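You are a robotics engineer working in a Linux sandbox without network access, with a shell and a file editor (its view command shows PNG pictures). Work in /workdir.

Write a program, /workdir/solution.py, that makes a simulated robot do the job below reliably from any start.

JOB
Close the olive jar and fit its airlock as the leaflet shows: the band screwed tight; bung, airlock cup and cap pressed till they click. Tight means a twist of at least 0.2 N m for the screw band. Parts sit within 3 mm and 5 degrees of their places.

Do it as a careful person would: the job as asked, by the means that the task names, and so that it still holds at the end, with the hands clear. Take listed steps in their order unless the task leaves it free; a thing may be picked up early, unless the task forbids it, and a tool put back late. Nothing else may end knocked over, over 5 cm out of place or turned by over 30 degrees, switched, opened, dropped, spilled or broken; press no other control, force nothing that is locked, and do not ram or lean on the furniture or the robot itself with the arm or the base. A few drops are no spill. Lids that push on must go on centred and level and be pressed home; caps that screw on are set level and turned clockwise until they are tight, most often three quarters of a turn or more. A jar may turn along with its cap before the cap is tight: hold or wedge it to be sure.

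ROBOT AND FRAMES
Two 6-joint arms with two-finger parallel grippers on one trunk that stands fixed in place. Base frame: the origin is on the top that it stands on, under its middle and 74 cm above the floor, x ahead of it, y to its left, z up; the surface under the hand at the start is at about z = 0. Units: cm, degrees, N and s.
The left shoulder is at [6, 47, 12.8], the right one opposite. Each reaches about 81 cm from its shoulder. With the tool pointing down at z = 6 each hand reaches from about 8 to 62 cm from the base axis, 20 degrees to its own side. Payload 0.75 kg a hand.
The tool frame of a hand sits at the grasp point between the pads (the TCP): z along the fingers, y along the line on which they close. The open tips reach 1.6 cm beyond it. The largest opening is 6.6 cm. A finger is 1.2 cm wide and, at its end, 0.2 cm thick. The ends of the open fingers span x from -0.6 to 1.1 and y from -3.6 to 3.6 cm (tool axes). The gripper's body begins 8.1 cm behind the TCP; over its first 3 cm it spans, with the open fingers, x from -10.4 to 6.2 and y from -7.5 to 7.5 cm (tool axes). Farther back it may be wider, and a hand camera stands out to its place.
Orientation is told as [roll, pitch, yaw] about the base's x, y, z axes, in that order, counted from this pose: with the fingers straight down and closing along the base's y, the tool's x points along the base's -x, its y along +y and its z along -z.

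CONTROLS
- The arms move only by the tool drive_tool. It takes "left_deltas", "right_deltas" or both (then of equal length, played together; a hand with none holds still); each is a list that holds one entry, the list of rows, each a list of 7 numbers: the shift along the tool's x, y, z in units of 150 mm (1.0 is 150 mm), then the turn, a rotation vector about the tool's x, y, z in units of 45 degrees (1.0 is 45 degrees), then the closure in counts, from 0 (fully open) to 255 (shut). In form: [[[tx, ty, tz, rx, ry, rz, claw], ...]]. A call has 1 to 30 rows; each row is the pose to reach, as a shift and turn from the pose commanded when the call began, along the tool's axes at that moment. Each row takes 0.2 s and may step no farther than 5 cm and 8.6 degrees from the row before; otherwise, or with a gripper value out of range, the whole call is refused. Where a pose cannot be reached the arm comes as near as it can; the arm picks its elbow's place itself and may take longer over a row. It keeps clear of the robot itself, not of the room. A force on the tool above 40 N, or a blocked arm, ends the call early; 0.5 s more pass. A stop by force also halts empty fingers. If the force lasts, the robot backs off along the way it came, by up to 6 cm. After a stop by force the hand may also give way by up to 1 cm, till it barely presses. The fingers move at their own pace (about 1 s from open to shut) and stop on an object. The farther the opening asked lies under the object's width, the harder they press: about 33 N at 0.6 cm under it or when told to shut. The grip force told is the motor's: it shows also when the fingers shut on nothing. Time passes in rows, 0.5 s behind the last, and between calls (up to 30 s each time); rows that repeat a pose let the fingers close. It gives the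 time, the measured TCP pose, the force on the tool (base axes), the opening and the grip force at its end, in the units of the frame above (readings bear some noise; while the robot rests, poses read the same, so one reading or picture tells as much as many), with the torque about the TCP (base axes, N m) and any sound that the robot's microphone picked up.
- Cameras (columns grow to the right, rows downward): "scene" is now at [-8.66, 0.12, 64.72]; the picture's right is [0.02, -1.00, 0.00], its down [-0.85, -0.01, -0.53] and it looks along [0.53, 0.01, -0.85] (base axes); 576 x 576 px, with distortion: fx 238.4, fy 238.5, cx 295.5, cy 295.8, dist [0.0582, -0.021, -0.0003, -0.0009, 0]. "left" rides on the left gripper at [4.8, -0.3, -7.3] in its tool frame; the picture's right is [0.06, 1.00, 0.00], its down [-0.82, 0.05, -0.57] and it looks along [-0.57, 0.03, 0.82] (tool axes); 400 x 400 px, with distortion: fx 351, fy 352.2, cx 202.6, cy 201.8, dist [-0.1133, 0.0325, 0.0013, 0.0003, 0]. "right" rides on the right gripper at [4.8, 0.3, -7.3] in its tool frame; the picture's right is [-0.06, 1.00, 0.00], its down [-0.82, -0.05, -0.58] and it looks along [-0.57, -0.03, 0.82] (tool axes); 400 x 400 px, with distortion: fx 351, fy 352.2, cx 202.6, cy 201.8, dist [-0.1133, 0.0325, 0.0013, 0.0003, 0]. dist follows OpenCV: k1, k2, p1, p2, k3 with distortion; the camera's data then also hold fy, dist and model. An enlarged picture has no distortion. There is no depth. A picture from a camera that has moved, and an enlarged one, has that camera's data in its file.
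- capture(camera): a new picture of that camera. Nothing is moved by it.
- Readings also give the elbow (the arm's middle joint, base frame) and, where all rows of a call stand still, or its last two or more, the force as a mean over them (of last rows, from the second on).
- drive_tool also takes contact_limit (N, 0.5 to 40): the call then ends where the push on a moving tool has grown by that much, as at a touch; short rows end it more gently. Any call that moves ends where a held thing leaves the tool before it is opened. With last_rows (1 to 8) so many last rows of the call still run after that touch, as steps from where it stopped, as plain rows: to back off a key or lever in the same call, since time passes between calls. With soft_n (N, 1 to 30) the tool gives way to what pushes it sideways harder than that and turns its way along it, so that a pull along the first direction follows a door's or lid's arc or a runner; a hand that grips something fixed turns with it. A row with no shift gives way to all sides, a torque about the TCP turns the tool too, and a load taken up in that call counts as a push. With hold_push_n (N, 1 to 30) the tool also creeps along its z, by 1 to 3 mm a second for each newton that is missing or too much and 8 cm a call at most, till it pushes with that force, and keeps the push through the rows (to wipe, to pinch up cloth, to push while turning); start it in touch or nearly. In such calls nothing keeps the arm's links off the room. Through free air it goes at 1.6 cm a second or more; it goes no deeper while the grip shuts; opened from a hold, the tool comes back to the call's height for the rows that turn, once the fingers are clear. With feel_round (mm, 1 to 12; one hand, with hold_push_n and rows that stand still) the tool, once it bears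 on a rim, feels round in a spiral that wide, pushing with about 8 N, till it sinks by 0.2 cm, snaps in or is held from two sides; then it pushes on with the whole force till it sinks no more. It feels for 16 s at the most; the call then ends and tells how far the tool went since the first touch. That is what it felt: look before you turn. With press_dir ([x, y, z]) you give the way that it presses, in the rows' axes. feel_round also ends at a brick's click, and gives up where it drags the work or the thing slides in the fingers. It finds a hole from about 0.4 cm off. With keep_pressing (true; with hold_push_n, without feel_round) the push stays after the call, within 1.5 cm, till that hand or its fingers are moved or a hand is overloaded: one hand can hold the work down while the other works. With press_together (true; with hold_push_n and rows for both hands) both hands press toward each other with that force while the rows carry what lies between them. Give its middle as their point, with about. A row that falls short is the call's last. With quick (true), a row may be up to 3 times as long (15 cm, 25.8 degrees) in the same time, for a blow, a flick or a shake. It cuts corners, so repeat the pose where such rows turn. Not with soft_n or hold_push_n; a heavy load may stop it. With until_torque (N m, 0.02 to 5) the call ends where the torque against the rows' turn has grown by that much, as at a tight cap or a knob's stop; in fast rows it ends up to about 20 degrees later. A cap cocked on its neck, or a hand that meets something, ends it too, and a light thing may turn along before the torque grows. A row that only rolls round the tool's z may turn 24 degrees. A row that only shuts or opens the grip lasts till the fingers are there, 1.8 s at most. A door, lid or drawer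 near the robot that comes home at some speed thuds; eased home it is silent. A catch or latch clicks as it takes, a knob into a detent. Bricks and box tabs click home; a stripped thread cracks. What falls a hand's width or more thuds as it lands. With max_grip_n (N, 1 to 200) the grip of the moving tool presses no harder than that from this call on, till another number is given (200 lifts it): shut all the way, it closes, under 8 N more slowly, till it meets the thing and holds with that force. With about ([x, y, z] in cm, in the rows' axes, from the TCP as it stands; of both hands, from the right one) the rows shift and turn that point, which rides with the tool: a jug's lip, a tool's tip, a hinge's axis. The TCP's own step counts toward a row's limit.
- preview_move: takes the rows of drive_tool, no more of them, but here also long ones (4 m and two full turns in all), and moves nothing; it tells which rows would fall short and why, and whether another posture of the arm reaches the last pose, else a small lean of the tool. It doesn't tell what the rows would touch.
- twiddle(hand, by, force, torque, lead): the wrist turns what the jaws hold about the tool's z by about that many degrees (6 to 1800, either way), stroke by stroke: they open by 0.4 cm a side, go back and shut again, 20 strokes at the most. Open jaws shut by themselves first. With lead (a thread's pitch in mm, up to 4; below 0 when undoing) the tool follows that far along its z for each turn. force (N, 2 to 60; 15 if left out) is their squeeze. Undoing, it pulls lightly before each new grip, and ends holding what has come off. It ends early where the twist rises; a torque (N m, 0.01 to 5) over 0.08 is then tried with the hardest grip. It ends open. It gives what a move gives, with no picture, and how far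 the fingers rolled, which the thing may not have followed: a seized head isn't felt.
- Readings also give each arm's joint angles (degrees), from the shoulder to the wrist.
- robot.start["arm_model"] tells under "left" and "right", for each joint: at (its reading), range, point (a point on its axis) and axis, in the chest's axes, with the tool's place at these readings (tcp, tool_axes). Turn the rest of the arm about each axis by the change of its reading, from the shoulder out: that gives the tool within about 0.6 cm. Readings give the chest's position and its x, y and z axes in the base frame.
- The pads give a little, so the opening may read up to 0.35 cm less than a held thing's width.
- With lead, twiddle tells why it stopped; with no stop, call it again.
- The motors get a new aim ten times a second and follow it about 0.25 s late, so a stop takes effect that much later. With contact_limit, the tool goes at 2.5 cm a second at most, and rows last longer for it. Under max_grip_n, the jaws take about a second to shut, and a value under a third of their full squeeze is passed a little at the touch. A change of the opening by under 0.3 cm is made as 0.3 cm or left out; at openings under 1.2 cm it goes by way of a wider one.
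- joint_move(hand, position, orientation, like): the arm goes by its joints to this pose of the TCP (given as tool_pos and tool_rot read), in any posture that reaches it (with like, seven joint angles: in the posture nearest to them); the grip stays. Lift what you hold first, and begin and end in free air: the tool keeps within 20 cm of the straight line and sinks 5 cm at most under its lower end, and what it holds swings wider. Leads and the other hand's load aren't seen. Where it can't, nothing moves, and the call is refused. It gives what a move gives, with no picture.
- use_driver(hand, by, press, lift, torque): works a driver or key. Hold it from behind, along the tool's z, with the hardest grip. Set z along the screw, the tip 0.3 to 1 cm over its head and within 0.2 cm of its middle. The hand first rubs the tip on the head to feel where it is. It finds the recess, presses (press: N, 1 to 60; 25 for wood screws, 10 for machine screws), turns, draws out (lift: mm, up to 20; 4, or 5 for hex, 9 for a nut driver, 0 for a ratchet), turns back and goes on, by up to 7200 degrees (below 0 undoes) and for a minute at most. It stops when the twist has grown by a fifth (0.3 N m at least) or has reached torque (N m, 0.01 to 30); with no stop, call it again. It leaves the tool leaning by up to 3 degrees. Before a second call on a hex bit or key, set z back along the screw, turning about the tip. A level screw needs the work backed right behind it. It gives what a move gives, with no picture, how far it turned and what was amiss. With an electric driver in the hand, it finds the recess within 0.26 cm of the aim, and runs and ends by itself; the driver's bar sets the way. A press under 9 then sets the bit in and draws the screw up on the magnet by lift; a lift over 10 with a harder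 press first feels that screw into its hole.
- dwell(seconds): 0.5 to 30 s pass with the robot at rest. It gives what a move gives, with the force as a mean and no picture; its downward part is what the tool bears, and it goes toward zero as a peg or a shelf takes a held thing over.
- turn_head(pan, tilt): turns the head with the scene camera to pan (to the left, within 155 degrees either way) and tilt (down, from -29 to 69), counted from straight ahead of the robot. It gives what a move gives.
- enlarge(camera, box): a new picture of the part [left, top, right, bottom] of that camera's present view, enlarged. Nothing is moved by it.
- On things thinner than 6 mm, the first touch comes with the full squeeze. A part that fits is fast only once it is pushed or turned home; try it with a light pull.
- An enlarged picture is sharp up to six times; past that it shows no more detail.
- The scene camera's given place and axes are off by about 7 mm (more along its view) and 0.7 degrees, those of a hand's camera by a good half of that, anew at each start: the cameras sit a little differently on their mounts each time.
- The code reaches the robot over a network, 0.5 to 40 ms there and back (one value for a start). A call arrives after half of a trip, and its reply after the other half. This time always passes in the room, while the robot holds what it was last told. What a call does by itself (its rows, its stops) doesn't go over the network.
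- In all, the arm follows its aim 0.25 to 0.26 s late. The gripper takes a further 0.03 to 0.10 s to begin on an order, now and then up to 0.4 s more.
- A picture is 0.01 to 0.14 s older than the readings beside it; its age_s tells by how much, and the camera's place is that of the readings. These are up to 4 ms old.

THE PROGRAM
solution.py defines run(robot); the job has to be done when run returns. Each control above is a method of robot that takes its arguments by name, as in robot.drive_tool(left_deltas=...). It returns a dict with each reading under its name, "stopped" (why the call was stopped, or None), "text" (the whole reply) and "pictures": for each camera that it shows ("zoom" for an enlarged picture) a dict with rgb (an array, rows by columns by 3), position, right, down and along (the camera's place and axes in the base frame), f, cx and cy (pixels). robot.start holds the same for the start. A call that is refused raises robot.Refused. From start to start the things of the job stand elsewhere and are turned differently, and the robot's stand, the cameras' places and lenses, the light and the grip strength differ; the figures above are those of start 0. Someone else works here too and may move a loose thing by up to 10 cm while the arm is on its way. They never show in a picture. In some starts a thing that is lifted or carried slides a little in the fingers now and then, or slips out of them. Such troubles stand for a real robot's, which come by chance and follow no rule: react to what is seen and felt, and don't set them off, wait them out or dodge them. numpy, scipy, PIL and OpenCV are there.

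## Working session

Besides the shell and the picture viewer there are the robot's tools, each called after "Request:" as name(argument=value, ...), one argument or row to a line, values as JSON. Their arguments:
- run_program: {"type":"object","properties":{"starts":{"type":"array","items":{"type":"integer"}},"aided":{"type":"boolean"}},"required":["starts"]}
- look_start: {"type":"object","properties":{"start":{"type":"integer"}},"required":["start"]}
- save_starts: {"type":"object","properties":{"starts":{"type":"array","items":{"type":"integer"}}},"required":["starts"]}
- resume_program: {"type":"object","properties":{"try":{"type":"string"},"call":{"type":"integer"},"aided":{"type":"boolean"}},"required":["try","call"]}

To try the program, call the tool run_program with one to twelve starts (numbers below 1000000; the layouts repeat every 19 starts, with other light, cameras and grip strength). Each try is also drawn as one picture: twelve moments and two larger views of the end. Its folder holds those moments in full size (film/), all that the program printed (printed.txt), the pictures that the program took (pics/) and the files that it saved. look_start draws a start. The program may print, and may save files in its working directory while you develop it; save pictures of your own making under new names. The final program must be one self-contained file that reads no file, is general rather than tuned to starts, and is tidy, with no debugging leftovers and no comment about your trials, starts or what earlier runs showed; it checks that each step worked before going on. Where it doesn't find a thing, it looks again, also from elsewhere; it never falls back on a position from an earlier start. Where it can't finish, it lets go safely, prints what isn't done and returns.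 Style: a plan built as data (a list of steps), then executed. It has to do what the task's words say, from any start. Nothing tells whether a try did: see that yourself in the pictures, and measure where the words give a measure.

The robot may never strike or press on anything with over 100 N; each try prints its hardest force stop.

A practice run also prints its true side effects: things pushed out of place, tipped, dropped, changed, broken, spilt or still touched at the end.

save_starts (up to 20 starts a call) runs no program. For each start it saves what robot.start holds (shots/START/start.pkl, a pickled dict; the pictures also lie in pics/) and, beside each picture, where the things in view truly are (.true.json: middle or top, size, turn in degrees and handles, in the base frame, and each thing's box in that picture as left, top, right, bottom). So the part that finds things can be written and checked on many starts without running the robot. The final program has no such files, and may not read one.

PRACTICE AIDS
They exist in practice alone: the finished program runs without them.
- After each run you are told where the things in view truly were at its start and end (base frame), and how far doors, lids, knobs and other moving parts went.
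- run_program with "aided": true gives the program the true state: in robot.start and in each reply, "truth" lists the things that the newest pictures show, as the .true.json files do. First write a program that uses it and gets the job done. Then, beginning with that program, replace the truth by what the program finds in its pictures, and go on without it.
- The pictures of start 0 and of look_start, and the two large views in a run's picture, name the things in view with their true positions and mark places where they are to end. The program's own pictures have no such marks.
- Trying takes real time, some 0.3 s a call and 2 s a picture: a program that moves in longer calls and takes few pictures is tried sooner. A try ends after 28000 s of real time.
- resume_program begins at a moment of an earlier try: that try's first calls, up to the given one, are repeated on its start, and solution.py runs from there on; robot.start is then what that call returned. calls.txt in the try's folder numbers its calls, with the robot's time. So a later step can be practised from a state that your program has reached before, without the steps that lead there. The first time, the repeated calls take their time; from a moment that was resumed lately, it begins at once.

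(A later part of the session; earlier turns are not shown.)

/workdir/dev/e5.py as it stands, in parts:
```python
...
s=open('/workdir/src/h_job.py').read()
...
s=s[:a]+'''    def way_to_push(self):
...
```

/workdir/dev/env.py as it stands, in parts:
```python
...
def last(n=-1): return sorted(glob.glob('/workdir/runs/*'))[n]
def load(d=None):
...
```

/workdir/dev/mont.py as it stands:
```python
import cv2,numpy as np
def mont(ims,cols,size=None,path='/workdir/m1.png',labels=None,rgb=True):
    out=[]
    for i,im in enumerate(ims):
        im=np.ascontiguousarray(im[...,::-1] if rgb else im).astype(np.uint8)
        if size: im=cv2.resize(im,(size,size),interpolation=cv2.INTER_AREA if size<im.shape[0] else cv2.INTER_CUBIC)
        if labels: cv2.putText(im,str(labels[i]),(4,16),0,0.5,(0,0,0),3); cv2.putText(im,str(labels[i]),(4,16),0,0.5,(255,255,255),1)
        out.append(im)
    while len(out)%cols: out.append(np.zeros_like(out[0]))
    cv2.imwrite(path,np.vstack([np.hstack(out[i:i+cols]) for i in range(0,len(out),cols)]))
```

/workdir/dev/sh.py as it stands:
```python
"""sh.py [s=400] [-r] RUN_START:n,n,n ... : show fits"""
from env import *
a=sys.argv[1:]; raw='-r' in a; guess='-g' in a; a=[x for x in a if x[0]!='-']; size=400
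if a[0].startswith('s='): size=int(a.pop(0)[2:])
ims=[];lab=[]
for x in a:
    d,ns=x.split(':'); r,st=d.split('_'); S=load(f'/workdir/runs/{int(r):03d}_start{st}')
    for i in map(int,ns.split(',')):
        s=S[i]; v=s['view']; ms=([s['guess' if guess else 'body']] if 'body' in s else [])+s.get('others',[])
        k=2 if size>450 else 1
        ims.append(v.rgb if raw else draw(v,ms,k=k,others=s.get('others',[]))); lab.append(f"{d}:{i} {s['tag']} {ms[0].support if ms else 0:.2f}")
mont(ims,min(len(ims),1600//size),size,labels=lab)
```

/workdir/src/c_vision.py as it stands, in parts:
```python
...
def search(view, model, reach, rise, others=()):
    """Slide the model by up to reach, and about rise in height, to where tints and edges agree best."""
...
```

```bash
cd /workdir/dev; python3 sh.py 66_106:241,250,251,253,258,259,175,181; cat ../src/c_vision.py
```

```text
# ---------------------------------------------------------------- vision

CLIPPED = 5.55                  # the log of the brightest that a camera shows


def unclipped(logs, white, wooden=1.0):
    """Red over green, blue over green and red; what the camera has clipped of wood is made up from its blue."""
    red, green, blue = np.moveaxis(logs, -1, 0)
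    green = green + wooden * ramp(green, CLIPPED - 0.05, CLIPPED) * np.maximum(blue - white[1] - green, 0.0)
    red = red + wooden * ramp(red, CLIPPED - 0.05, CLIPPED) * np.maximum(green + white[0] - red, 0.0)
    return np.stack([red - green, blue - green, red], -1)


class View:
    """A picture with its camera; white is the table's log colour as this camera sees it."""

    def __init__(self, picture, white=(0.18, -0.38, 5.4)):
        self.rgb = np.asarray(picture["rgb"])
        self.eye = np.array(picture["position"], float)
        u, _, v = np.linalg.svd(np.column_stack([picture[k] for k in ("right", "down", "along")]))
        self.axes = u @ v
        self.focal = np.array([picture["f"], picture.get("fy", picture["f"])], float)
        self.centre = np.array([picture["cx"], picture["cy"]], float)
        self.lens = np.array(picture.get("dist", np.zeros(5)), float)
        self.size = np.array(self.rgb.shape[1::-1])
        self.white = np.array(white)
        self.fingers = []

    def project(self, points):
        local = (np.asarray(points, float) - self.eye) @ self.axes
        xy = local[..., :2] / np.maximum(local[..., 2:], 0.1)
        x, y = xy[..., 0], xy[..., 1]
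        k1, k2, p1, p2, _ = self.lens
        r2 = np.minimum(x * x + y * y, 3.0)
        gain = 1 + k1 * r2 + k2 * r2 * r2
        bent = np.stack([x * gain + 2 * p1 * x * y + p2 * (r2 + 2 * x * x),
                         y * gain + 2 * p2 * x * y + p1 * (r2 + 2 * y * y)], -1)
        return bent * self.focal + self.centre

    def rays(self, pixels):
        xy = (np.asarray(pixels, float).reshape(-1, 1, 2) - self.centre) / self.focal
        xy = cv2.undistortPoints(xy, np.eye(3), self.lens).reshape(-1, 2)
        return unit(np.column_stack([xy, np.ones(len(xy))]) @ self.axes.T)

    def on_level(self, pixels, height):
        rays = self.rays(pixels)
        return self.eye + rays * ((height - self.eye[2]) / np.minimum(rays[:, 2:], -1e-3))

    def scale(self, point):
        """Pixels to the cm at a point."""
        return self.focal[0] / max((point - self.eye) @ self.axes[:, 2], 0.1)

    def inside(self, pixels, margin=0.0):
        return np.all((pixels >= margin) & (pixels <= self.size - 1 - margin), axis=-1)

    def around(self, points):
        """The piece of the view that holds the points."""
        pixels = np.clip(self.project(points), 0, self.size - 1).astype(int)
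        low, high = np.maximum(pixels.min(0) - 8, 0), pixels.max(0) + 8
        piece = copy(self)
        piece.rgb, piece.centre = self.rgb[low[1]:high[1], low[0]:high[0]], self.centre - low
        piece.size = np.array(piece.rgb.shape[1::-1])
        piece.fingers = [(*plane, outline - np.float32(low)) for *plane, outline in self.fingers]
        return piece

    def logs(self, blur):
        return np.log(cv2.GaussianBlur(self.rgb.astype(np.float32), (0, 0), blur) + 6.0)

    def tones(self, logs):
        """Red over green, blue over green and the brightness of each pixel, against the table's."""
        bluest = min(self.white @ (-1, 1, 1) + 0.3, CLIPPED - 0.06)
        return unclipped(logs, self.white, 1.0 - ramp(logs[..., 2], bluest, bluest + 0.08)) - self.white

    def likeness(self, logs, tint):
        """How much each pixel looks like a tint (None: like the black fingers), from 0 to 1."""
        if tint is None:
            return 1.0 - ramp(logs.max(-1), 4.45, 5.0)
        chroma = self.tones(logs)[..., :2]
        strength, way = np.hypot(*tint[:2]), unit(tint[:2])
        along, across = chroma @ way / strength, chroma @ (way[1], -way[0])
        width = 0.06 + 0.2 * strength * np.maximum(along, 1.0)
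        return (ramp(along, 0.25, 0.6) * (1 - ramp(along, 2.0, 2.6)) * np.exp(-(across / width) ** 4 / 2)
                * ramp(logs.max(-1) - min(self.white[2], CLIPPED), tint[2] - 0.4, tint[2]))

    def behind_fingers(self, points):
        hidden = np.zeros(len(points), bool)
        for normal, offset, outline in self.fingers:
            pixels = self.project(points)
            covered = [cv2.pointPolygonTest(outline, (float(u), float(v)), True) > -4 for u, v in pixels]
            hidden |= np.array(covered, bool) & (points @ normal > offset)
        return hidden


@dataclass
class Edges:
    """Samples along a model's visible edges; side tells on which side of the picture's normal a tint lies."""
    points: np.ndarray
    tangents: np.ndarray
    tints: list
    side: np.ndarray

    def keep(self, mask):
        return Edges(self.points[mask], self.tangents[mask], self.tints, self.side[:, mask])

    def in_picture(self, view):
        pixels = view.project(self.points)
        along = unit(view.project(self.points + 0.01 * self.tangents) - pixels)
        return pixels, np.column_stack([along[:, 1], -along[:, 0]])


@dataclass
class Body:
    """Parts stacked on one axis, as (name, height of its foot), and where they stand.

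    Support is the share of its outline that a picture has shown, detail that of the creases within it."""
    parts: tuple
    pos: np.ndarray
    axis: np.ndarray = field(default_factory=UP.copy)
    support: float = 0.0
    detail: float = 0.0
    squash: np.ndarray = field(default_factory=np.eye(3).copy)

    def at(self, height):
        return self.pos + height * self.axis

    @property
    def span(self):
        heights = [z + foot for name, foot in self.parts for _, z in SHAPES[name].profile]
        return min(heights), max(heights)

    @property
    def middle(self):
        return self.at(np.mean(self.span))

    @property
    def radius(self):
        return max(SHAPES[name].radius for name, _ in self.parts)

    @property
    def slant(self):
        return angle(UP, self.axis)

    @property
    def name(self):
        return self.parts[-1][0]

    @property
    def upset(self):
        """Whether it lies otherwise than usual."""
        return abs(self.slant - SHAPES[self.parts[0][0]].rests[0]) > 20.0

    @property
    def loose(self):
        """Whether it is down on the table rather than on the jar."""
        return self.pos[2] < 8.0

    @property
    def credit(self):
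        """How well it matched the picture; the outline alone may not tell which way up it is."""
        return self.support + 0.6 * self.detail

    def frame(self):
        return turn(swing(UP, self.axis)) if self.axis[2] > -0.999 else np.diag([1.0, -1.0, -1.0])

    def moved(self, shift=0.0, rotation=np.eye(3), about=None):
        about = self.middle if about is None else about
        return replace(self, pos=about + rotation @ (self.pos - about) + shift, axis=rotation @ self.axis,
                       squash=rotation @ self.squash @ rotation.T)

    def moved_to(self, spot):
        return self.moved(flat(spot - self.middle))

    def hull(self):
        ring = np.array([heading(a) for a in range(0, 360, 30)]) @ self.frame().T * self.radius
        return np.vstack([ring + self.at(z) for z in self.span])

    def faces(self):
        """Rows of r, z, dr, dz and the part's number, one for each cone or ring of the surface."""
        rows = []
        for number, (name, foot) in enumerate(self.parts):
            corners = np.array(SHAPES[name].profile, float) + (0, foot)
            steps = np.roll(corners, -1, 0) - corners
            rows += [(*c, *s, number) for c, s in zip(corners, steps) if c[0] + abs(s[0]) > 0]
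        return np.array(rows)

    def cast(self, eye, rays):
        """Distance to the first hit of each ray, and the number of the part hit (-1: none)."""
        inverse = np.linalg.inv(self.squash @ self.frame())
        o, d = inverse @ (eye - self.pos), rays @ inverse.T
        r, z, dr, dz, number = self.faces().T
        dx, dy, dh = d[:, :1], d[:, 1:2], d[:, 2:]
        level = np.abs(dz) < 1e-6
        slope = dr / np.where(level, 1.0, dz)
        r0, r1 = r + slope * (o[2] - z), slope * dh
        a, b, c = dx * dx + dy * dy - r1 * r1, o[0] * dx + o[1] * dy - r0 * r1, o[0] ** 2 + o[1] ** 2 - r0 * r0
        with np.errstate(all="ignore"):
            root = np.sqrt(b * b - a * c)
            t = np.where(level, (z - o[2]) / dh, np.array([(-b - root) / a, (-b + root) / a]))
            share = np.where(level, (np.hypot(o[0] + t * dx, o[1] + t * dy) - r) / dr, (o[2] + t * dh - z) / dz)
            t = np.where((share >= 0) & (share <= 1) & (t > 0), t, np.inf).min(0)
        nearest = t.min(1)
        return nearest, np.where(np.isfinite(nearest), number[t.argmin(1)], -1)

    def edges(self, view, others=(), margin=3):
        """Creases and contours that the view shows."""
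        frame, scale = self.squash @ self.frame(), view.scale(self.middle)
        eye = np.linalg.solve(frame, view.eye - self.pos)
        pitch = max(0.05 * self.radius, 1.5 / scale)
        points, tangents = [], []
        faces = self.faces()
        for r, z, dr, dz, _ in faces:
            if r > 0:
                a = np.linspace(0, 2 * np.pi, int(2 * np.pi * r / pitch) + 6, endpoint=False)
                points.append(np.column_stack([r * np.cos(a), r * np.sin(a), np.full(len(a), z)]))
                tangents.append(np.column_stack([-np.sin(a), np.cos(a), 0 * a]))
            cosine = (r + dr / dz * (eye[2] - z)) / max(np.hypot(*eye[:2]), 1e-6) if abs(dz) > 1e-6 else 2.0
            count = int(np.hypot(dr, dz) / pitch)
            if abs(cosine) < 1 and count:
                share = (np.arange(count)[:, None] + 0.5) / count
                for sign in (1, -1):
                    out = heading(bearing(eye) + sign * np.degrees(np.arccos(cosine)))
                    points.append((r + share * dr) * out + (z + share * dz) * UP)
                    tangents.append(np.tile(unit(dr * out + dz * UP), (count, 1)))
        points, tangents = np.vstack(points) @ frame.T + self.pos, np.vstack(tangents) @ frame.T
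        distance = np.linalg.norm(points - view.eye, axis=1)
        across = unit(np.cross(tangents, points - view.eye)) * 0.004
        seen = np.maximum(*(self.cast(view.eye, unit(points + s * across - view.eye))[0] for s in (1, -1)))
        keep = (seen > distance - 0.05) & view.inside(view.project(points), margin)
        points, tangents, across, distance = points[keep], tangents[keep], across[keep] * 15, distance[keep]
        keep = ~view.behind_fingers(points)
        for other in others:
            for s in (1, -1):
                keep &= other.cast(view.eye, unit(points + s * across - view.eye))[0] > distance
        edges = Edges(points[keep], tangents[keep], [SHAPES[name].tint for name, _ in self.parts],
                      np.zeros((len(self.parts), keep.sum())))
        if keep.any():
            pixels, normals = edges.in_picture(view)
            for s in (1, -1):
                hit = self.cast(view.eye, view.rays(pixels + s * normals * 0.05 * scale))[1]
                edges.side += s * (hit == np.arange(len(self.parts))[:, None])
        return edges


@dataclass
class Fingers:
    """The outline of the two open finger ends, as a model to be fitted like a body."""
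    pos: np.ndarray
    axes: np.ndarray
    opening: float
    support: float = 0.0
    detail: float = 0.0
    radius: float = 1.5

    @property
    def middle(self):
        return self.pos + FINGER_TIP * self.axes[:, 2]

    def moved(self, shift=0.0, rotation=np.eye(3)):
        return replace(self, pos=self.middle + rotation @ (self.pos - self.middle) + shift, axes=rotation @ self.axes)

    def corner(self, side, x, outer, back):
        """A point on a finger's long edge, so far back from the tip."""
        y = self.opening / 2 + outer * (0.2 + 0.27 * back)
        return self.pos + self.axes @ (x * (0.5 + 0.21 * back), side * y, FINGER_TIP - back)

    def edges(self, view, others=(), margin=3):
        points, tangents = [], []
        for side in (1, -1):
            outline = [self.corner(side, *c) for c in ((1, 1, 2), (1, 1, 0), (1, 0, 0), (-1, 0, 0), (-1, 0, 2.5))]
            for a, b in zip(outline, outline[1:]):
                count = int(np.linalg.norm(b - a) / 0.06)
                points.append(a + (b - a) * (np.arange(count)[:, None] + 0.5) / count)
                tangents.append(np.tile(side * unit(b - a), (count, 1)))
        edges = Edges(np.vstack(points), np.vstack(tangents), [None], np.ones((1, sum(map(len, points)))))
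        return edges.keep(view.inside(view.project(edges.points), margin))

    def shadows(self, view):
        """For each finger: the half space behind its inner face, and its outline in the view."""
        result = []
        for side in (1, -1):
            corners = [self.corner(side, x, outer, back) for x in (1, -1) for outer in (0, 1) for back in (0, 5)]
            normal = side * self.axes[:, 1]
            outline = cv2.convexHull(view.project(np.array(corners)).astype(np.float32))
            result.append((normal, self.pos @ normal + self.opening / 2 - 0.1, outline))
        return result


FINGER_TIP = 1.6


def search(view, model, reach, rise, others=()):
    """Slide the model by up to reach, and about rise in height, to where tints and edges agree best."""
    scale = view.scale(model.middle)
    edges = model.edges(view, margin=-reach * scale)
    if len(edges.points) < 10:
        return model
    shrink = min(1.0, 22.0 / (scale * min(model.radius, 2.0)))
    logs = cv2.resize(view.logs(0.5 / shrink), None, fx=shrink, fy=shrink, interpolation=cv2.INTER_LINEAR)
    free = np.ones(logs.shape[:2], np.uint8)
    for other in others:
        rays = view.rays((np.argwhere(free < 2)[:, ::-1] + 0.5) / shrink - 0.5)
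        free &= (other.cast(view.eye, rays)[1] < 0).reshape(free.shape)
    free = cv2.erode(free, np.ones((5, 5), np.uint8), borderValue=0)
    span = int(reach * scale * shrink) + 2
    pad = 2 * span + 2

    def window(image, pixel):
        u, v = np.clip(np.round(pixel).astype(int) + pad - span, 0, np.array(image.shape[::-1]) - 2 * span - 1)
        return image[v:v + 2 * span + 1, u:u + 2 * span + 1]

    gx, gy = (cv2.Sobel(logs, cv2.CV_32F, *order, scale=1.0) for order in ((1, 0), (0, 1)))
    slopes = [np.pad(free * (np.tanh(np.linalg.norm(gx * np.cos(a) + gy * np.sin(a), axis=2))
                             - 0.7 * np.tanh(np.linalg.norm(gy * np.cos(a) - gx * np.sin(a), axis=2))), pad)
              for a in np.arange(8) * np.pi / 8]
    tints = [np.pad(view.likeness(logs, tint), pad) for tint in edges.tints]
    free = np.pad(free, pad)
    ray = model.middle - view.eye
    down, right = np.mgrid[-span:span + 1, -span:span + 1] / (scale * shrink)
    depth = np.hypot(rise, 0.7 * reach)
    best, found = -np.inf, model
    count = int(depth / np.linalg.norm(ray) / 0.03) + 1
    for farther in np.linspace(-depth, depth, 2 * count + 1):
        pixels, normals = replace(edges, points=edges.points + farther * unit(ray)).in_picture(view)
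        pixels = (pixels + 0.5) * shrink - 0.5
        way = np.round(np.arctan2(normals[:, 1], normals[:, 0]) / np.pi * 8).astype(int) % 8
        score, seen = np.zeros((2, *down.shape))
        for i, pixel in enumerate(pixels):
            score += 0.6 * window(slopes[way[i]], pixel)
            seen += window(free, pixel)
            for tint, side in zip(tints, edges.side[:, i]):
                if side:
                    step = 1.5 * side * normals[i]
                    score += (window(tint, pixel + step) - window(tint, pixel - step)) * window(free, pixel)
        higher = right * view.axes[2, 0] + down * view.axes[2, 1] + farther * unit(ray)[2]
        score /= 0.75 * seen + 0.25 * len(pixels)
        score -= 0.04 * ((right ** 2 + down ** 2) / reach ** 2 + (farther / depth) ** 2 + (higher / rise) ** 2)
        v, u = np.unravel_index(score.argmax(), score.shape)
        if score[v, u] > best:
            best = score[v, u]
            pixel = view.project(model.middle) + np.array([u - span, v - span]) / shrink
            found = model.moved(view.eye + view.rays(pixel)[0] * (np.linalg.norm(ray) + farther) - model.middle)
    return found


def nearest_edges(view, logs, edges, width):
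    """For each sample: the offset along its normal to the best edge, and how far to trust it."""
    pixels, normals = edges.in_picture(view)
    steps = np.arange(-2 * width - 2.5, 2 * width + 2.6, 0.5)
    grid = pixels[:, None] + steps[:, None] * normals[:, None]
    strip = np.stack([map_coordinates(logs[..., c], (grid[..., 1], grid[..., 0]), order=1, mode="nearest")
                      for c in range(3)], -1)
    contrast = np.linalg.norm(strip[:, 4:] - strip[:, :-4], axis=2)
    slope = np.linalg.norm(np.exp(strip[:, 4:]) - np.exp(strip[:, :-4]), axis=2)
    strength = contrast / (contrast + 0.15)
    for tint, side in zip(edges.tints, edges.side):
        like = view.likeness(strip, tint)
        like = np.pad(like, ((0, 0), (4, 4)), mode="edge")
        strength += 0.7 * np.maximum(side[:, None] * (like[:, 12:] - like[:, :-12]), 0) * ramp(contrast, 0.03, 0.1)
    peak = np.zeros_like(slope, bool)
    peak[:, 1:-1] = (slope[:, 1:-1] >= slope[:, :-2]) & (slope[:, 1:-1] > slope[:, 2:])
    steps = steps[2:-2]
    merit = peak * strength * np.exp(-0.5 * (steps / width) ** 2)
    rows, best = np.arange(len(pixels)), np.clip(merit.argmax(1), 1, len(steps) - 2)
    before, here, after = (slope[rows, best + k] for k in (-1, 0, 1))
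    offset = steps[best] + np.clip(0.25 * (before - after) / np.minimum(before - 2 * here + after, -1e-9), -0.5, 0.5)
    return offset, np.minimum(strength[rows, best], 1.0) * peak[rows, best] * ramp(contrast[rows, best], 0.03, 0.08)


def refine(view, model, lean, others=(), within=1.0):
    """Fit the model to the picture's edges: its place within about so many cm, its axis within about lean degrees."""
    fine = np.clip(view.scale(model.middle) / 45.0, 0.7, 1.6)
    coarse = max(view.scale(model.middle) * min(model.radius, 2.0) / 14.0, 1.5 * fine)
    prior = np.diag(np.r_[np.ones(3) * within, [lean] * 3] ** -2.0)
    total, logs = np.zeros(6), view.logs(0.8 * fine)
    for width in np.r_[np.geomspace(coarse, 1.2 * fine, 7), [1.2 * fine] * 2]:
        edges = model.edges(view, others)
        if len(edges.points) < 10:
            return replace(model, support=0.0, detail=0.0)
        offset, trust = nearest_edges(view, logs, edges, width)
        pixels, normals = edges.in_picture(view)
        pull = np.column_stack([((view.project(edges.points + 0.01 * e) - pixels) * normals).sum(1) / 0.01
                                for e in np.eye(3)])
        jacobian = np.column_stack([pull, np.radians(np.cross(edges.points - model.middle, pull))])
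        step = np.zeros(6)
        for _ in range(5):
            weight = trust / (1 + ((offset - jacobian @ step) / (0.6 * width)) ** 2) / (2 * fine) ** 2
            step = np.linalg.solve(jacobian.T * weight @ jacobian + prior, jacobian.T * weight @ offset - prior @ total)
        total += step
        model = model.moved(step[:3], turn(step[3:]))
    outline, near = np.abs(edges.side).max(0) > 0, np.abs(offset) < 1.5 * fine
    whole = np.abs(model.edges(view, margin=-1000).side).max(0).sum()
    support = ramp(trust, 0.2, 0.6)[near & outline].sum() / max(outline.sum(), 0.25 * whole, 1)
    detail = ramp(trust, 0.15, 0.4)[near & ~outline].sum() / max((~outline).sum(), 10)
    return replace(model, support=float(support), detail=float(detail))


def fit(view, model, reach, rise, lean, others=()):
    guesses = (model, search(view, model, reach, rise, others))
    return max((refine(view, guess, lean, others, min(reach / 2, 1.0)) for guess in guesses), key=lambda m: m.support)


def best_fit(view, guesses, reach, lean, others=()):
    """The first guess's fit if it is a good one, else the best of them all."""
    best = fit(view, guesses[0], reach, 0.7 * reach, 3.0, others)
    most = best.support + 0.08
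    for guess in guesses:
        if most > 0.88:
            break
        body = fit(view, guess, 1.5, 1.0, lean, others)
        if body.support > most and fill(view, body, others) > 0.5:
            best, most = body, body.support
    return best


def off_thread(view, rim, lean, others):
    """The jar's rim, given a fit that may have caught on the thread under it, which looks much the same."""
    ray, level = unit(rim.middle - view.eye), rim.moved(0.0, turn(swing(rim.axis, UP)))
    guesses = [level.moved(higher * unit(UP - ray[2] * ray) + farther * ray)
               for higher in (0.2, 0.45) for farther in (-0.4, 0.3)]
    return max([rim] + [refine(view, guess, lean, others, 0.5) for guess in guesses],
               key=lambda body: body.support + fill(view, body, others) + 0.05 * (body is rim))


def fill(view, body, others=()):
    """How much of the top part's visible face has its tint."""
    corners = np.clip(view.project(body.hull()), 0, view.size - 1)
    pixels = np.stack(np.meshgrid(*np.linspace(corners.min(0), corners.max(0), 40).T), -1).reshape(-1, 2)
    rays = view.rays(pixels)
    distance, number = body.cast(view.eye, rays)
    seen = number == len(body.parts) - 1
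    for other in others:
        seen &= other.cast(view.eye, rays)[0] > distance
    seen[seen] = ~view.behind_fingers(view.eye + rays[seen] * distance[seen, None])
    u, v = np.round(pixels[seen]).astype(int).T
    return float(view.likeness(view.logs(1.5)[v, u], SHAPES[body.name].tint).sum() / max(seen.sum(), 10))


def table_white(view):
    """Log colour of the wooden top, which fills most of the bright part of the view."""
    logs = view.logs(1.5)[::4, ::4].reshape(-1, 3)
    grid = np.stack(np.meshgrid(*(np.arange(0, n, 4) for n in view.size)), -1).reshape(-1, 2)
    spots = view.on_level(grid, 0.0)
    top = (spots[:, 0] > 0) & (spots[:, 0] < 55) & (np.abs(spots[:, 1]) < 50) & (logs[:, 0] > 4.6)
    colour = unclipped(logs, view.white, logs[:, 2] < CLIPPED - 0.05)
    top &= colour[:, 1] < -0.2
    return np.median(colour[top], axis=0) if top.sum() > 200 else view.white
```

View /workdir/m1.png

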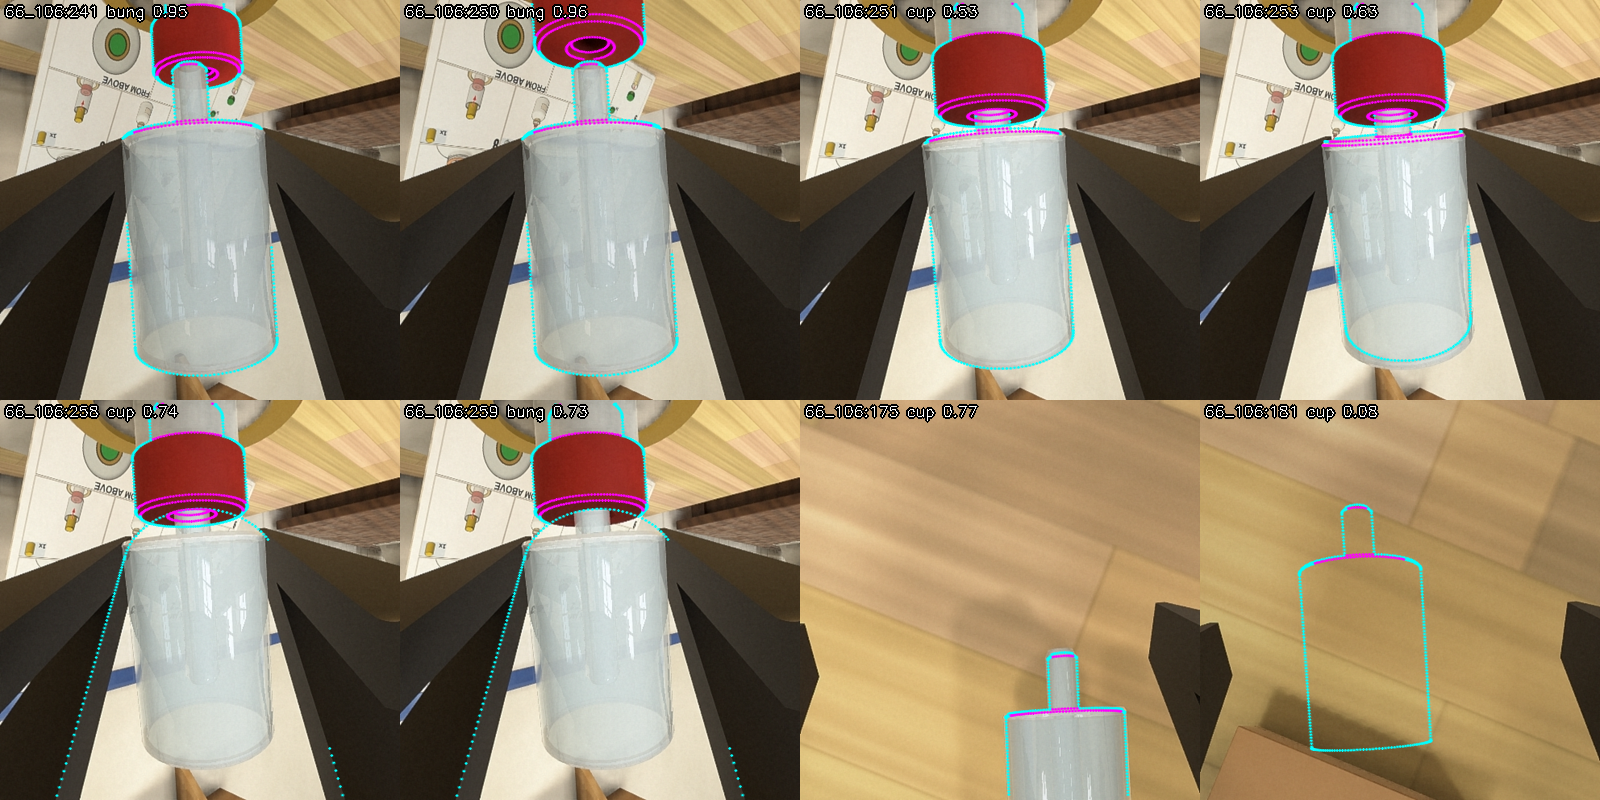

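```bash
cd /workdir; cat > /tmp/sw.py <<'E'
import glob,re
for f in sorted(glob.glob('runs/0[3-6]*/log.txt')):
    L=open(f).read().split('\n'); last={}
    for i,l in enumerate(L):
        if 'TRUE' in l:
            for p in l.split('TRUE')[1].split(';'):
                m=re.match(r'\s*(\w+) \[.*\] tilt (\d+)',p)
                if m: last[m[1]]=int(m[2])
        m=re.search(r'GAUGE (\w+) held .* slant ([\d.]+) sup ([\d.]+)',l)
        if m and (float(m[2])>12 or last.get(m[1],0)>12):
            j=i-1; s=[]
            while j>0 and 'fit#' in L[j]:
                k=re.search(r'fit#(\d+) (\S+) .*sup ([\d.]+) fill ([\d.]+)',L[j])
                if k and k[2]==m[1]: s.append(k[3]+'/'+k[4])
                j-=1
            print(f.split('/')[1],m[1],'seen',m[2],m[3],'true',last.get(m[1]),s[::-1])
E
python3 /tmp/sw.py
```

```text
035_start1 seal seen 12.6 0.88 true 12 ['0.88/0.82']
035_start18 cap seen 18.0 0.96 true 19 ['0.31/0.64', '0.37/0.70', '0.57/0.78', '0.37/0.78', '0.96/0.80']
051_start38 seal seen 12.6 0.93 true 12 ['0.62/0.85', '0.93/0.86']
051_start39 cup seen 14.3 0.73 true 6 ['0.50/0.99', '0.49/0.98', '0.73/0.99', '0.50/0.98', '0.45/0.91', '0.60/0.95', '0.35/0.92', '0.58/0.94']
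051_start43 cup seen 14.5 0.80 true 6 ['0.66/0.99', '0.65/0.99', '0.80/0.98', '0.50/0.92', '0.60/0.95', '0.34/0.87', '0.34/0.96', '0.40/0.90']
051_start45 cap seen 15.7 0.97 true 15 ['0.40/0.50', '0.45/0.52', '0.97/0.61']
051_start45 cap seen 17.3 0.77 true 16 ['0.29/0.45', '0.29/0.45', '0.59/0.89', '0.32/0.42', '0.77/0.90', '0.29/0.29', '0.46/0.80', '0.39/0.40']
052_start52 cap seen 17.1 0.98 true 20 ['0.28/0.67', '0.35/0.67', '0.70/0.83', '0.27/0.82', '0.98/0.83']
052_start56 cap seen 15.0 0.97 true 16 ['0.34/0.74', '0.47/0.80', '0.97/0.87']
054_start62 cap seen 21.8 0.61 true 21 ['0.34/0.52', '0.31/0.50', '0.48/0.67', '0.29/0.42', '0.61/0.85', '0.39/0.51', '0.56/0.84', '0.37/0.51']
054_start65 cap seen 27.3 1.00 true 31 ['0.36/0.61', '0.36/0.61', '0.43/0.68', '0.36/0.76', '1.00/0.83']
054_start89 cap seen 28.8 0.73 true 25 ['0.43/0.40', '0.44/0.46', '0.36/0.54', '0.34/0.34', '0.73/0.88', '0.36/0.50', '0.30/0.76', '0.31/0.39']
054_start89 cap seen 18.5 0.70 true 19 ['0.25/0.49', '0.25/0.49', '0.65/0.59', '0.22/0.47', '0.70/0.56', '0.37/0.35', '0.48/0.69', '0.22/0.36']
066_start106 lid seen 13.3 0.94 true 12 ['0.63/0.92', '0.60/0.92', '0.94/1.00']
066_start106 cup seen 47.2 0.74 true 6 ['0.53/1.00', '0.40/0.99', '0.63/0.99', '0.39/0.95', '0.31/0.89', '0.26/0.93', '0.25/0.87', '0.74/0.95']
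```

```bash
cd /workdir; cat src/d_chart.py; grep -n "TROUBLE\|STOP\|SURVEY\| take " runs/066_start63/log.txt | head -60 | cut -c1-220
```

```text
# ---------------------------------------------------------------- finding things on the table

CELL = 0.25
TABLE = np.stack(np.meshgrid(np.arange(-14, 68, CELL), np.arange(-66, 66, CELL), 0.0, indexing="ij"), -1)[:, :, 0]
LEAFLET_WIDTH, LEAFLET_DEPTH, LEAFLET_HEIGHT = 42.0, 19.5, 27.0


def reshaped(mask, operation, radius):
    kernel = cv2.getStructuringElement(cv2.MORPH_ELLIPSE, (2 * int(radius / CELL) + 1,) * 2)
    return cv2.morphologyEx(mask.astype(np.uint8), operation, kernel) > 0


def patches(mask, least, most=np.inf):
    """The connected patches of a mask whose area lies in that range, the largest first."""
    labels = cv2.connectedComponents(mask.astype(np.uint8))[1]
    areas = np.bincount(labels.ravel()) * CELL ** 2
    return [labels == k for k in np.argsort(-areas) if k and least < areas[k] < most]


class Chart:
    """The table top as one view shows it; bulk is what is neither wood nor small enough to be a part."""

    def __init__(self, view):
        self.view = view
        pixels = view.project(TABLE).astype(np.float32)
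        self.seen = view.inside(pixels, 2) & ((TABLE - view.eye) @ view.axes[:, 2] > 5.0)
        self.logs = cv2.remap(view.logs(1.0), pixels, None, cv2.INTER_LINEAR)
        self.red, self.blue, self.light = np.moveaxis(view.tones(self.logs), -1, 0)
        wood = self.seen & (np.abs(self.red) < 0.16) & (np.abs(self.blue) < 0.18) & (self.light > -0.5)
        self.wood = np.any(patches(reshaped(wood, cv2.MORPH_OPEN, 0.5), 60.0) + [np.zeros_like(wood)], axis=0)
        self.bulk = reshaped(~self.wood, cv2.MORPH_OPEN, 4.0)

    def lifted(self, point, height):
        """Where the view's ray to a point has that height."""
        eye = self.view.eye
        return eye + (point - eye) * (height - eye[2]) / (point[2] - eye[2])

    def resting(self, name, slant, azimuth, point):
        """The part resting on the table with its middle in the direction of a point."""
        body = Body(((name, 0.0),), SHAPES[name].foot_height(slant) * UP, slanted(slant, azimuth))
        return body.moved(self.lifted(point, body.middle[2]) - body.middle)

    def identify(self, name, patch):
        """The attitude and place in which the part explains a patch best; its support tells how well."""
        point, near = TABLE[patch].mean(0), reshaped(patch, cv2.MORPH_DILATE, 3.0) & self.seen
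        view = self.view.around(spread(self.lifted(point, 1.5)[None], 7.5))

        def overlap(body):
            covered = body.cast(view.eye, unit(TABLE[near] - view.eye))[1] >= 0
            return (covered & patch[near]).sum() / (covered | patch[near]).sum()

        found, close = [], view.eye[2] < 25.0
        for slant in SHAPES[name].rests:
            lying = bool(slant % 180)
            guesses = [self.resting(name, slant, azimuth, point) for azimuth in range(0, 360, 30 if lying else 360)]
            for guess in sorted(guesses, key=overlap, reverse=True)[:12 if close else 4]:
                if overlap(guess) > 0.3 and not any(body.support > 0.85 and body.detail > 0.55 for body in found):
                    body = fit(view, guess, 1.2, 1.0, 10.0 if lying else 3.0 if close else 1.0)
                    found.append(replace(self.resting(name, slant, bearing(body.axis), body.middle), detail=body.detail,
                                         support=(body.support + overlap(body)) / 2 - 0.06 * guess.upset))
        return max(found, key=lambda body: body.credit, default=None)

    def parts(self, names, room):
        """All that may be one of the named parts, leaving out the jar's neck and what is on it."""
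        free = ~self.bulk
        for height in np.linspace(14.5, room.stack_top, 10):
            middle = self.lifted(room.things["jar"].at(height), 0.0)
            free &= np.linalg.norm(TABLE - middle, axis=2) > 2.6 * self.view.eye[2] / (self.view.eye[2] - height)
        found = []
        for name in names:
            like = (self.view.likeness(self.logs, SHAPES[name].tint) > 0.5) & free
            like = reshaped(like, cv2.MORPH_CLOSE, 0.5)
            found += [self.identify(name, patch) for patch in patches(like, 3.0, 60.0)[:3]]
        return [body for body in found if body and body.support > 0.68 and room.plausible(body)]

    def jars(self, known):
        """All that may be the jar: the outline of its glass round a patch of dark olives or a known place."""
        green = self.seen & (np.abs(self.blue) < 0.25) & (np.abs(self.red + 0.13) < 0.17)
        places, found = list(known), []
        for dark in (-0.55, -0.35):
            olives = reshaped(reshaped(green & (self.light < dark), cv2.MORPH_CLOSE, 1.0), cv2.MORPH_OPEN, 3.0)
            places += [flat(self.lifted(TABLE[patch].mean(0), 9.0)) for patch in patches(olives, 50.0, 400.0)
                       if np.median(self.light[patch]) > -1.2 and np.median(self.red[patch]) < -0.04]
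        for place in places:
            guess = Body((("glass", 0.0),), place)
            shown = self.view.inside(self.view.project(guess.hull())).mean()
            if shown > 0.7:
                glass = fit(self.view.around(spread(guess.hull(), 5.0)), guess, 3.5, 1.5, 0.1)
                foot = flat(self.lifted(glass.at(16.5), 16.5))
                found.append(Body((("jar", 0.0),), foot, support=shown * glass.support))
        return [jar for jar in found if jar.support > 0.55]

    def holder(self):
        """The wooden block, told by its dark hole, as a column."""
        for patch in patches(self.seen & (self.light < -0.6), 0.3, 3.0):
            ring = reshaped(patch, cv2.MORPH_DILATE, 1.75) & ~reshaped(patch, cv2.MORPH_DILATE, 0.75)
            if self.wood[ring].mean() > 0.85 and np.median(self.red[ring]) > 0.03:
                return [(*self.lifted(TABLE[patch].mean(0), 2.2)[:2], 4.6, 2.2)]
        return []

    def leaflet(self):
        """The tent of white card behind its front edge, as columns."""
        paper = self.bulk & self.seen & (self.blue > 0.12) & ((self.light > -0.35) | (self.logs[..., 0] > 5.4))
        for patch in patches(reshaped(reshaped(paper, cv2.MORPH_CLOSE, 2.0), cv2.MORPH_OPEN, 3.0), 100.0)[:1]:
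            hull = cv2.approxPolyDP(cv2.convexHull(np.float32(TABLE[patch][:, :2])), 1.0, True)[:, 0]
            corners = np.column_stack([hull, np.zeros(len(hull))])
            sides = np.roll(corners, -1, 0) - corners
            front = np.argmax((np.cross(UP, sides) * unit(flat(corners - self.view.eye))).sum(1))
            middle, along = corners[front] + sides[front] / 2, unit(sides[front])
            half = max(LEAFLET_WIDTH - np.linalg.norm(sides[front]) / 2 - 3.0, LEAFLET_WIDTH / 2)
            return [(*(middle + a * along + share * LEAFLET_DEPTH * np.cross(UP, along))[:2], 1.5,
                     LEAFLET_HEIGHT * min(1.15 - abs(2 * share - 1), 1.0))
                    for a in np.linspace(-half, half, 20) for share in np.linspace(0.05, 0.95, 7)]
        return []


def sorted_out(candidates):
    """The best candidate for each part, no two of them in one place."""
    things = {}
    for body in sorted(candidates, key=lambda body: -body.support):
        if all(np.linalg.norm(body.middle - other.middle) > 2.5 for other in things.values()):
            things.setdefault(body.name, body)
    return things
3:[6 6] SURVEY jar[23.28  3.23]s0:0.98 lid[32.31 18.56]s0:0.95 weight[41.85 39.47]s0:0.94 bung[11.56 10.22]s0:0.93 cap[37.26 -1.14]s0:0.91 band[32.61 35.1 ]s0:0.88 cup[ 42.93 -12.3 ]s90:0.81 fix 140
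7:[8 6] take left weight
35:[46 120] take left seal
38:[50 134] TROUBLE the seal is not where it was expected
40:[58 141] SURVEY jar[23.28  3.23]s0:0.97 lid[32.3  18.56]s0:0.95 bung[11.57 10.23]s0:0.93 cap[37.26 -1.15]s0:0.92 band[32.61 35.1 ]s0:0.88 fix 140
42:[70 213] take left seal
45:[74 227] TROUBLE the seal is not where it was expected
47:[82 234] SURVEY jar[23.27  3.23]s0:1.00 lid[32.31 18.56]s0:0.95 bung[11.56 10.22]s0:0.93 cap[37.26 -1.14]s0:0.91 band[32.61 35.1 ]s0:0.88 cup[ 42.93 -12.29]s90:0.84 fix 140
49:[94 301] take left seal
52:[98 315] TROUBLE the seal is not where it was expected
54:[106 322] SURVEY jar[23.27  3.22]s0:0.97 lid[32.31 18.56]s0:0.95 bung[11.56 10.22]s0:0.93 cap[37.26 -1.14]s0:0.91 band[32.61 35.1 ]s0:0.88 fix 140
56:[136 437] TROUBLE the seal is nowhere to be seen
58:[144 444] SURVEY jar[23.3   3.23]s0:0.98 lid[32.31 18.56]s0:0.95 bung[11.56 10.22]s0:0.93 cap[37.26 -1.14]s0:0.91 band[32.61 35.1 ]s0:0.88 cup[ 42.93 -12.3 ]s90:0.84 fix 140
60:[156 508] take left seal
63:[160 522] TROUBLE the seal is not where it was expected
65:[168 529] SURVEY jar[23.26  3.22]s0:0.97 lid[32.31 18.56]s0:0.95 bung[11.56 10.22]s0:0.93 cap[37.26 -1.15]s0:0.91 band[32.61 35.1 ]s0:0.88 cup[ 42.92 -12.3 ]s90:0.80 fix 140
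67:[180 595] take left seal
70:[184 609] TROUBLE the seal is not where it was expected
72:[192 616] SURVEY jar[23.28  3.22]s0:0.98 lid[32.31 18.56]s0:0.95 bung[11.56 10.22]s0:0.93 cap[37.26 -1.15]s0:0.91 band[32.61 35.1 ]s0:0.88 float[ 40.29 -31.57]s0:0.68 fix 140
74:[204 682] take left seal
77:[208 696] TROUBLE the seal is not where it was expected
79:[216 704] SURVEY jar[23.27  3.22]s0:0.99 lid[32.31 18.56]s0:0.95 bung[11.56 10.22]s0:0.94 cap[37.26 -1.14]s0:0.91 band[32.61 35.1 ]s0:0.88 cup[ 42.94 -12.31]s90:0.85 fix 140
81:[246 823] TROUBLE the seal is nowhere to be seen
83:[254 830] SURVEY jar[23.27  3.22]s0:0.98 lid[32.31 18.56]s0:0.95 bung[11.56 10.22]s0:0.93 cap[37.26 -1.14]s0:0.91 band[32.61 35.1 ]s0:0.88 cup[ 42.94 -12.29]s90:0.85 fix 140
85:[266 891] take left seal
88:[270 905] TROUBLE the seal is not where it was expected
90:[278 912] SURVEY jar[23.27  3.23]s0:0.98 lid[32.3  18.56]s0:0.95 bung[11.56 10.22]s0:0.94 cap[37.26 -1.14]s0:0.92 band[32.61 35.1 ]s0:0.88 cup[ 42.94 -12.29]s90:0.84 fix 140
92:[290 976] take left seal
95:[294 990] TROUBLE the seal is not where it was expected
97:[302 997] SURVEY jar[23.27  3.23]s0:0.99 lid[32.31 18.56]s0:0.95 bung[11.56 10.22]s0:0.93 cap[37.26 -1.15]s0:0.91 band[32.61 35.1 ]s0:0.89 cup[ 42.97 -12.27]s90:0.73 fix 140
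99:[314 1061] take left seal
102:[318 1074] TROUBLE the seal is not where it was expected
104:[326 1082] SURVEY jar[23.26  3.22]s0:0.97 lid[32.31 18.56]s0:0.95 bung[11.56 10.22]s0:0.93 cap[37.26 -1.15]s0:0.92 band[32.61 35.1 ]s0:0.88 fix 140
106:[356 1191] TROUBLE the seal is nowhere to be seen
108:[364 1198] SURVEY jar[23.27  3.22]s0:0.98 lid[32.31 18.56]s0:0.95 bung[11.56 10.22]s0:0.94 cap[37.26 -1.14]s0:0.91 band[32.61 35.1 ]s0:0.88 cup[ 42.94 -12.29]s90:0.84 fix 140
110:[376 1265] take left seal
113:[380 1279] TROUBLE the seal is not where it was expected
115:[388 1286] SURVEY jar[23.27  3.23]s0:0.97 lid[32.31 18.56]s0:0.95 bung[11.56 10.22]s0:0.93 cap[37.26 -1.14]s0:0.91 band[32.61 35.1 ]s0:0.89 cup[ 42.94 -12.28]s90:0.83 fix 140
117:[400 1350] take left seal
120:[404 1366] TROUBLE the seal is not where it was expected
122:[412 1373] SURVEY jar[23.28  3.22]s0:0.98 lid[32.31 18.56]s0:0.95 bung[11.57 10.23]s0:0.93 cap[37.26 -1.15]s0:0.91 band[32.61 35.1 ]s0:0.89 fix 140
124:[424 1438] take left seal
127:[428 1452] TROUBLE the seal is not where it was expected
129:[436 1459] SURVEY jar[23.26  3.22]s0:0.98 lid[32.31 18.56]s0:0.95 bung[11.56 10.22]s0:0.93 cap[37.26 -1.14]s0:0.91 band[32.61 35.1 ]s0:0.88 fix 140
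131:[466 1573] TROUBLE the seal is nowhere to be seen
133:[474 1580] SURVEY jar[23.32  3.22]s0:0.98 lid[32.31 18.56]s0:0.95 bung[11.56 10.22]s0:0.93 cap[37.26 -1.14]s0:0.91 band[32.61 35.1 ]s0:0.88 fix 140
135:[486 1643] take left seal
138:[490 1656] TROUBLE the seal is not where it was expected
140:[498 1663] SURVEY jar[23.26  3.22]s0:0.97 lid[32.31 18.56]s0:0.95 bung[11.56 10.22]s0:0.93 cap[37.26 -1.14]s0:0.91 band[32.61 35.1 ]s0:0.88 cup[ 42.92 -12.3 ]s90:0.84 fix 140
142:[510 1726] take left seal
145:[514 1740] TROUBLE the seal is not where it was expected
147:[522 1748] SURVEY jar[23.27  3.22]s0:0.98 lid[32.3  18.56]s0:0.95 bung[11.56 10.22]s0:0.93 cap[37.26 -1.15]s0:0.91 band[32.61 35.1 ]s0:0.88 cup[ 42.92 -12.3 ]s90:0.81 fix 140
149:[534 1811] take left seal
152:[538 1827] TROUBLE the seal is not where it was expected
154:[546 1834] SURVEY jar[23.27  3.22]s0:0.97 lid[32.31 18.56]s0:0.95 bung[11.56 10.23]s0:0.94 cap[37.26 -1.15]s0:0.92 band[32.61 35.1 ]s0:0.89 cup[ 42.94 -12.29]s90:0.85 fix 140
156:[576 1952] TROUBLE the seal is nowhere to be seen
158:[584 1959] SURVEY jar[23.27  3.23]s0:0.97 lid[32.31 18.56]s0:0.95 bung[11.56 10.22]s0:0.93 cap[37.26 -1.14]s0:0.91 band[32.61 35.1 ]s0:0.88 cup[ 42.94 -12.29]s90:0.84 fix 140
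160:[596 2023] take left seal
163:[600 2037] TROUBLE the seal is not where it was expected
165:[608 2044] SURVEY jar[23.28  3.23]s0:0.99 lid[32.31 18.56]s0:0.95 bung[11.56 10.22]s0:0.93 cap[37.26 -1.15]s0:0.91 band[32.61 35.1 ]s0:0.88 cup[ 42.96 -12.29]s90:0.80 fix 140
```

```bash
cd /workdir/dev; cat env.py | head -60; python3 - <<'E'
from env import *
S=load('/workdir/runs/066_start63')
idx=[i for i,s in enumerate(S) if s['tag']=='chart']
print(idx[:40],[S[i]['n'] for i in idx[:40]])
sel=[i for i in idx if 106<S[i]['n']<=136][:13]
sel=idx[:3]+sel
mont([S[i]['view'].rgb for i in sel],4,400,labels=[f"{i} n{S[i]['n']} {S[i]['view'].eye.round(0)}" for i in sel])
E
sed -n 33,38p ../runs/066_start63/log.txt | cut -c1-200
```

```text
import glob,pickle,json,sys,time
for f in sorted(glob.glob('/workdir/src/[a-y]_*.py')): exec(compile(open(f).read(),f,'exec'),globals())
from mont import mont
np.set_printoptions(precision=2, suppress=True, linewidth=160)
def rpy2R(r): return Rotation.from_euler('xyz',r,degrees=True).as_matrix()@np.diag([-1.,1,-1])
def draw(view,models,im=None,k=1,others=()):
    im=view.rgb.copy() if im is None else im
    if k!=1: im=cv2.resize(im,None,fx=k,fy=k,interpolation=cv2.INTER_CUBIC)
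    for m in models:
        e=m.edges(view,[o for o in others if o is not m])
        for p,s in zip(view.project(e.points),np.abs(e.side).max(0) if len(e.points) else []):
            cv2.circle(im,tuple(np.int32(((p+.5)*k-.5)*16)),12,(0,255,255) if s else (255,0,255),-1,cv2.LINE_AA,4)
    return im
def crop(view,body,im,k=1,m=1.25):
    px=view.project(body.hull()); c=((px.min(0)+px.max(0))/2+.5)*k; s=int((px.max(0)-px.min(0)).max()*m*k)
    return cv2.getRectSubPix(im,(s,s),tuple(float(x) for x in c))
KEY={'olive jar':'jar','stoneware weight':'weight','rubber seal':'seal','lid with a hole':'lid','airlock float':'float','screw band':'band','rubber bung':'bung','airlock cup':'cup','airlock cap':'cap','airlock holder':'holder','leaflet':'leaflet'}
def truth(s): return {KEY[t['name']]:t for t in json.load(open(f'/workdir/shots/{s%19}/pics/000_scene.true.json'))['things']}
def last(n=-1): return sorted(glob.glob('/workdir/runs/*'))[n]
def load(d=None):
    out=pickle.load(open((d or last())+'/saved.pkl','rb'))
    for s in out:
        v=View.__new__(View); v.__dict__.update(s['view']); s['view']=v
        for k,b in s.items():
            if isinstance(b,dict) and 'parts' in b: s[k]=Body(**b)
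            elif k=='others': s[k]=[Body(**o) for o in b]
            elif isinstance(b,dict) and 'opening' in b: s[k]=Fingers(**b)
    return out
def wrap(d): return (np.asarray(d)+180.)%360.-180.
[0, 1, 2, 19, 20, 21, 22, 23, 24, 25, 28, 29, 30, 31, 32, 33, 34, 35, 36, 37, 38, 41, 42, 43, 44, 45, 46, 47, 48, 49, 50, 51, 54, 55, 56, 57, 58, 59, 60, 61] [6, 6, 6, 39, 39, 39, 39, 41, 43, 46, 50, 58, 58, 58, 63, 63, 63, 63, 65, 67, 70, 74, 82, 82, 82, 87, 87, 87, 87, 89, 91, 94, 98, 106, 106, 106, 111, 111, 111, 111]
[34 73] GAUGE weight free [ 0.03 -0.03  0.  ] slant 0.3 sup 0.97 w 2.25
[34 73] put seal
[46 120] take left seal
[49 134]   fit#26 seal moved [-0.87  2.03  0.28] turn [ 0.28 -0.7   0.  ] at [ 8.34 24.31  0.28] sup 0.08 fill 0.16 
[49 134]   fit#27 seal moved [ 0.05 -0.15 -0.11] turn [-1.04  1.47  0.02] at [ 8.41 24.16  0.96] sup 0.09 fill 0.18 
[50 134] TROUBLE the seal is not where it was expected
```

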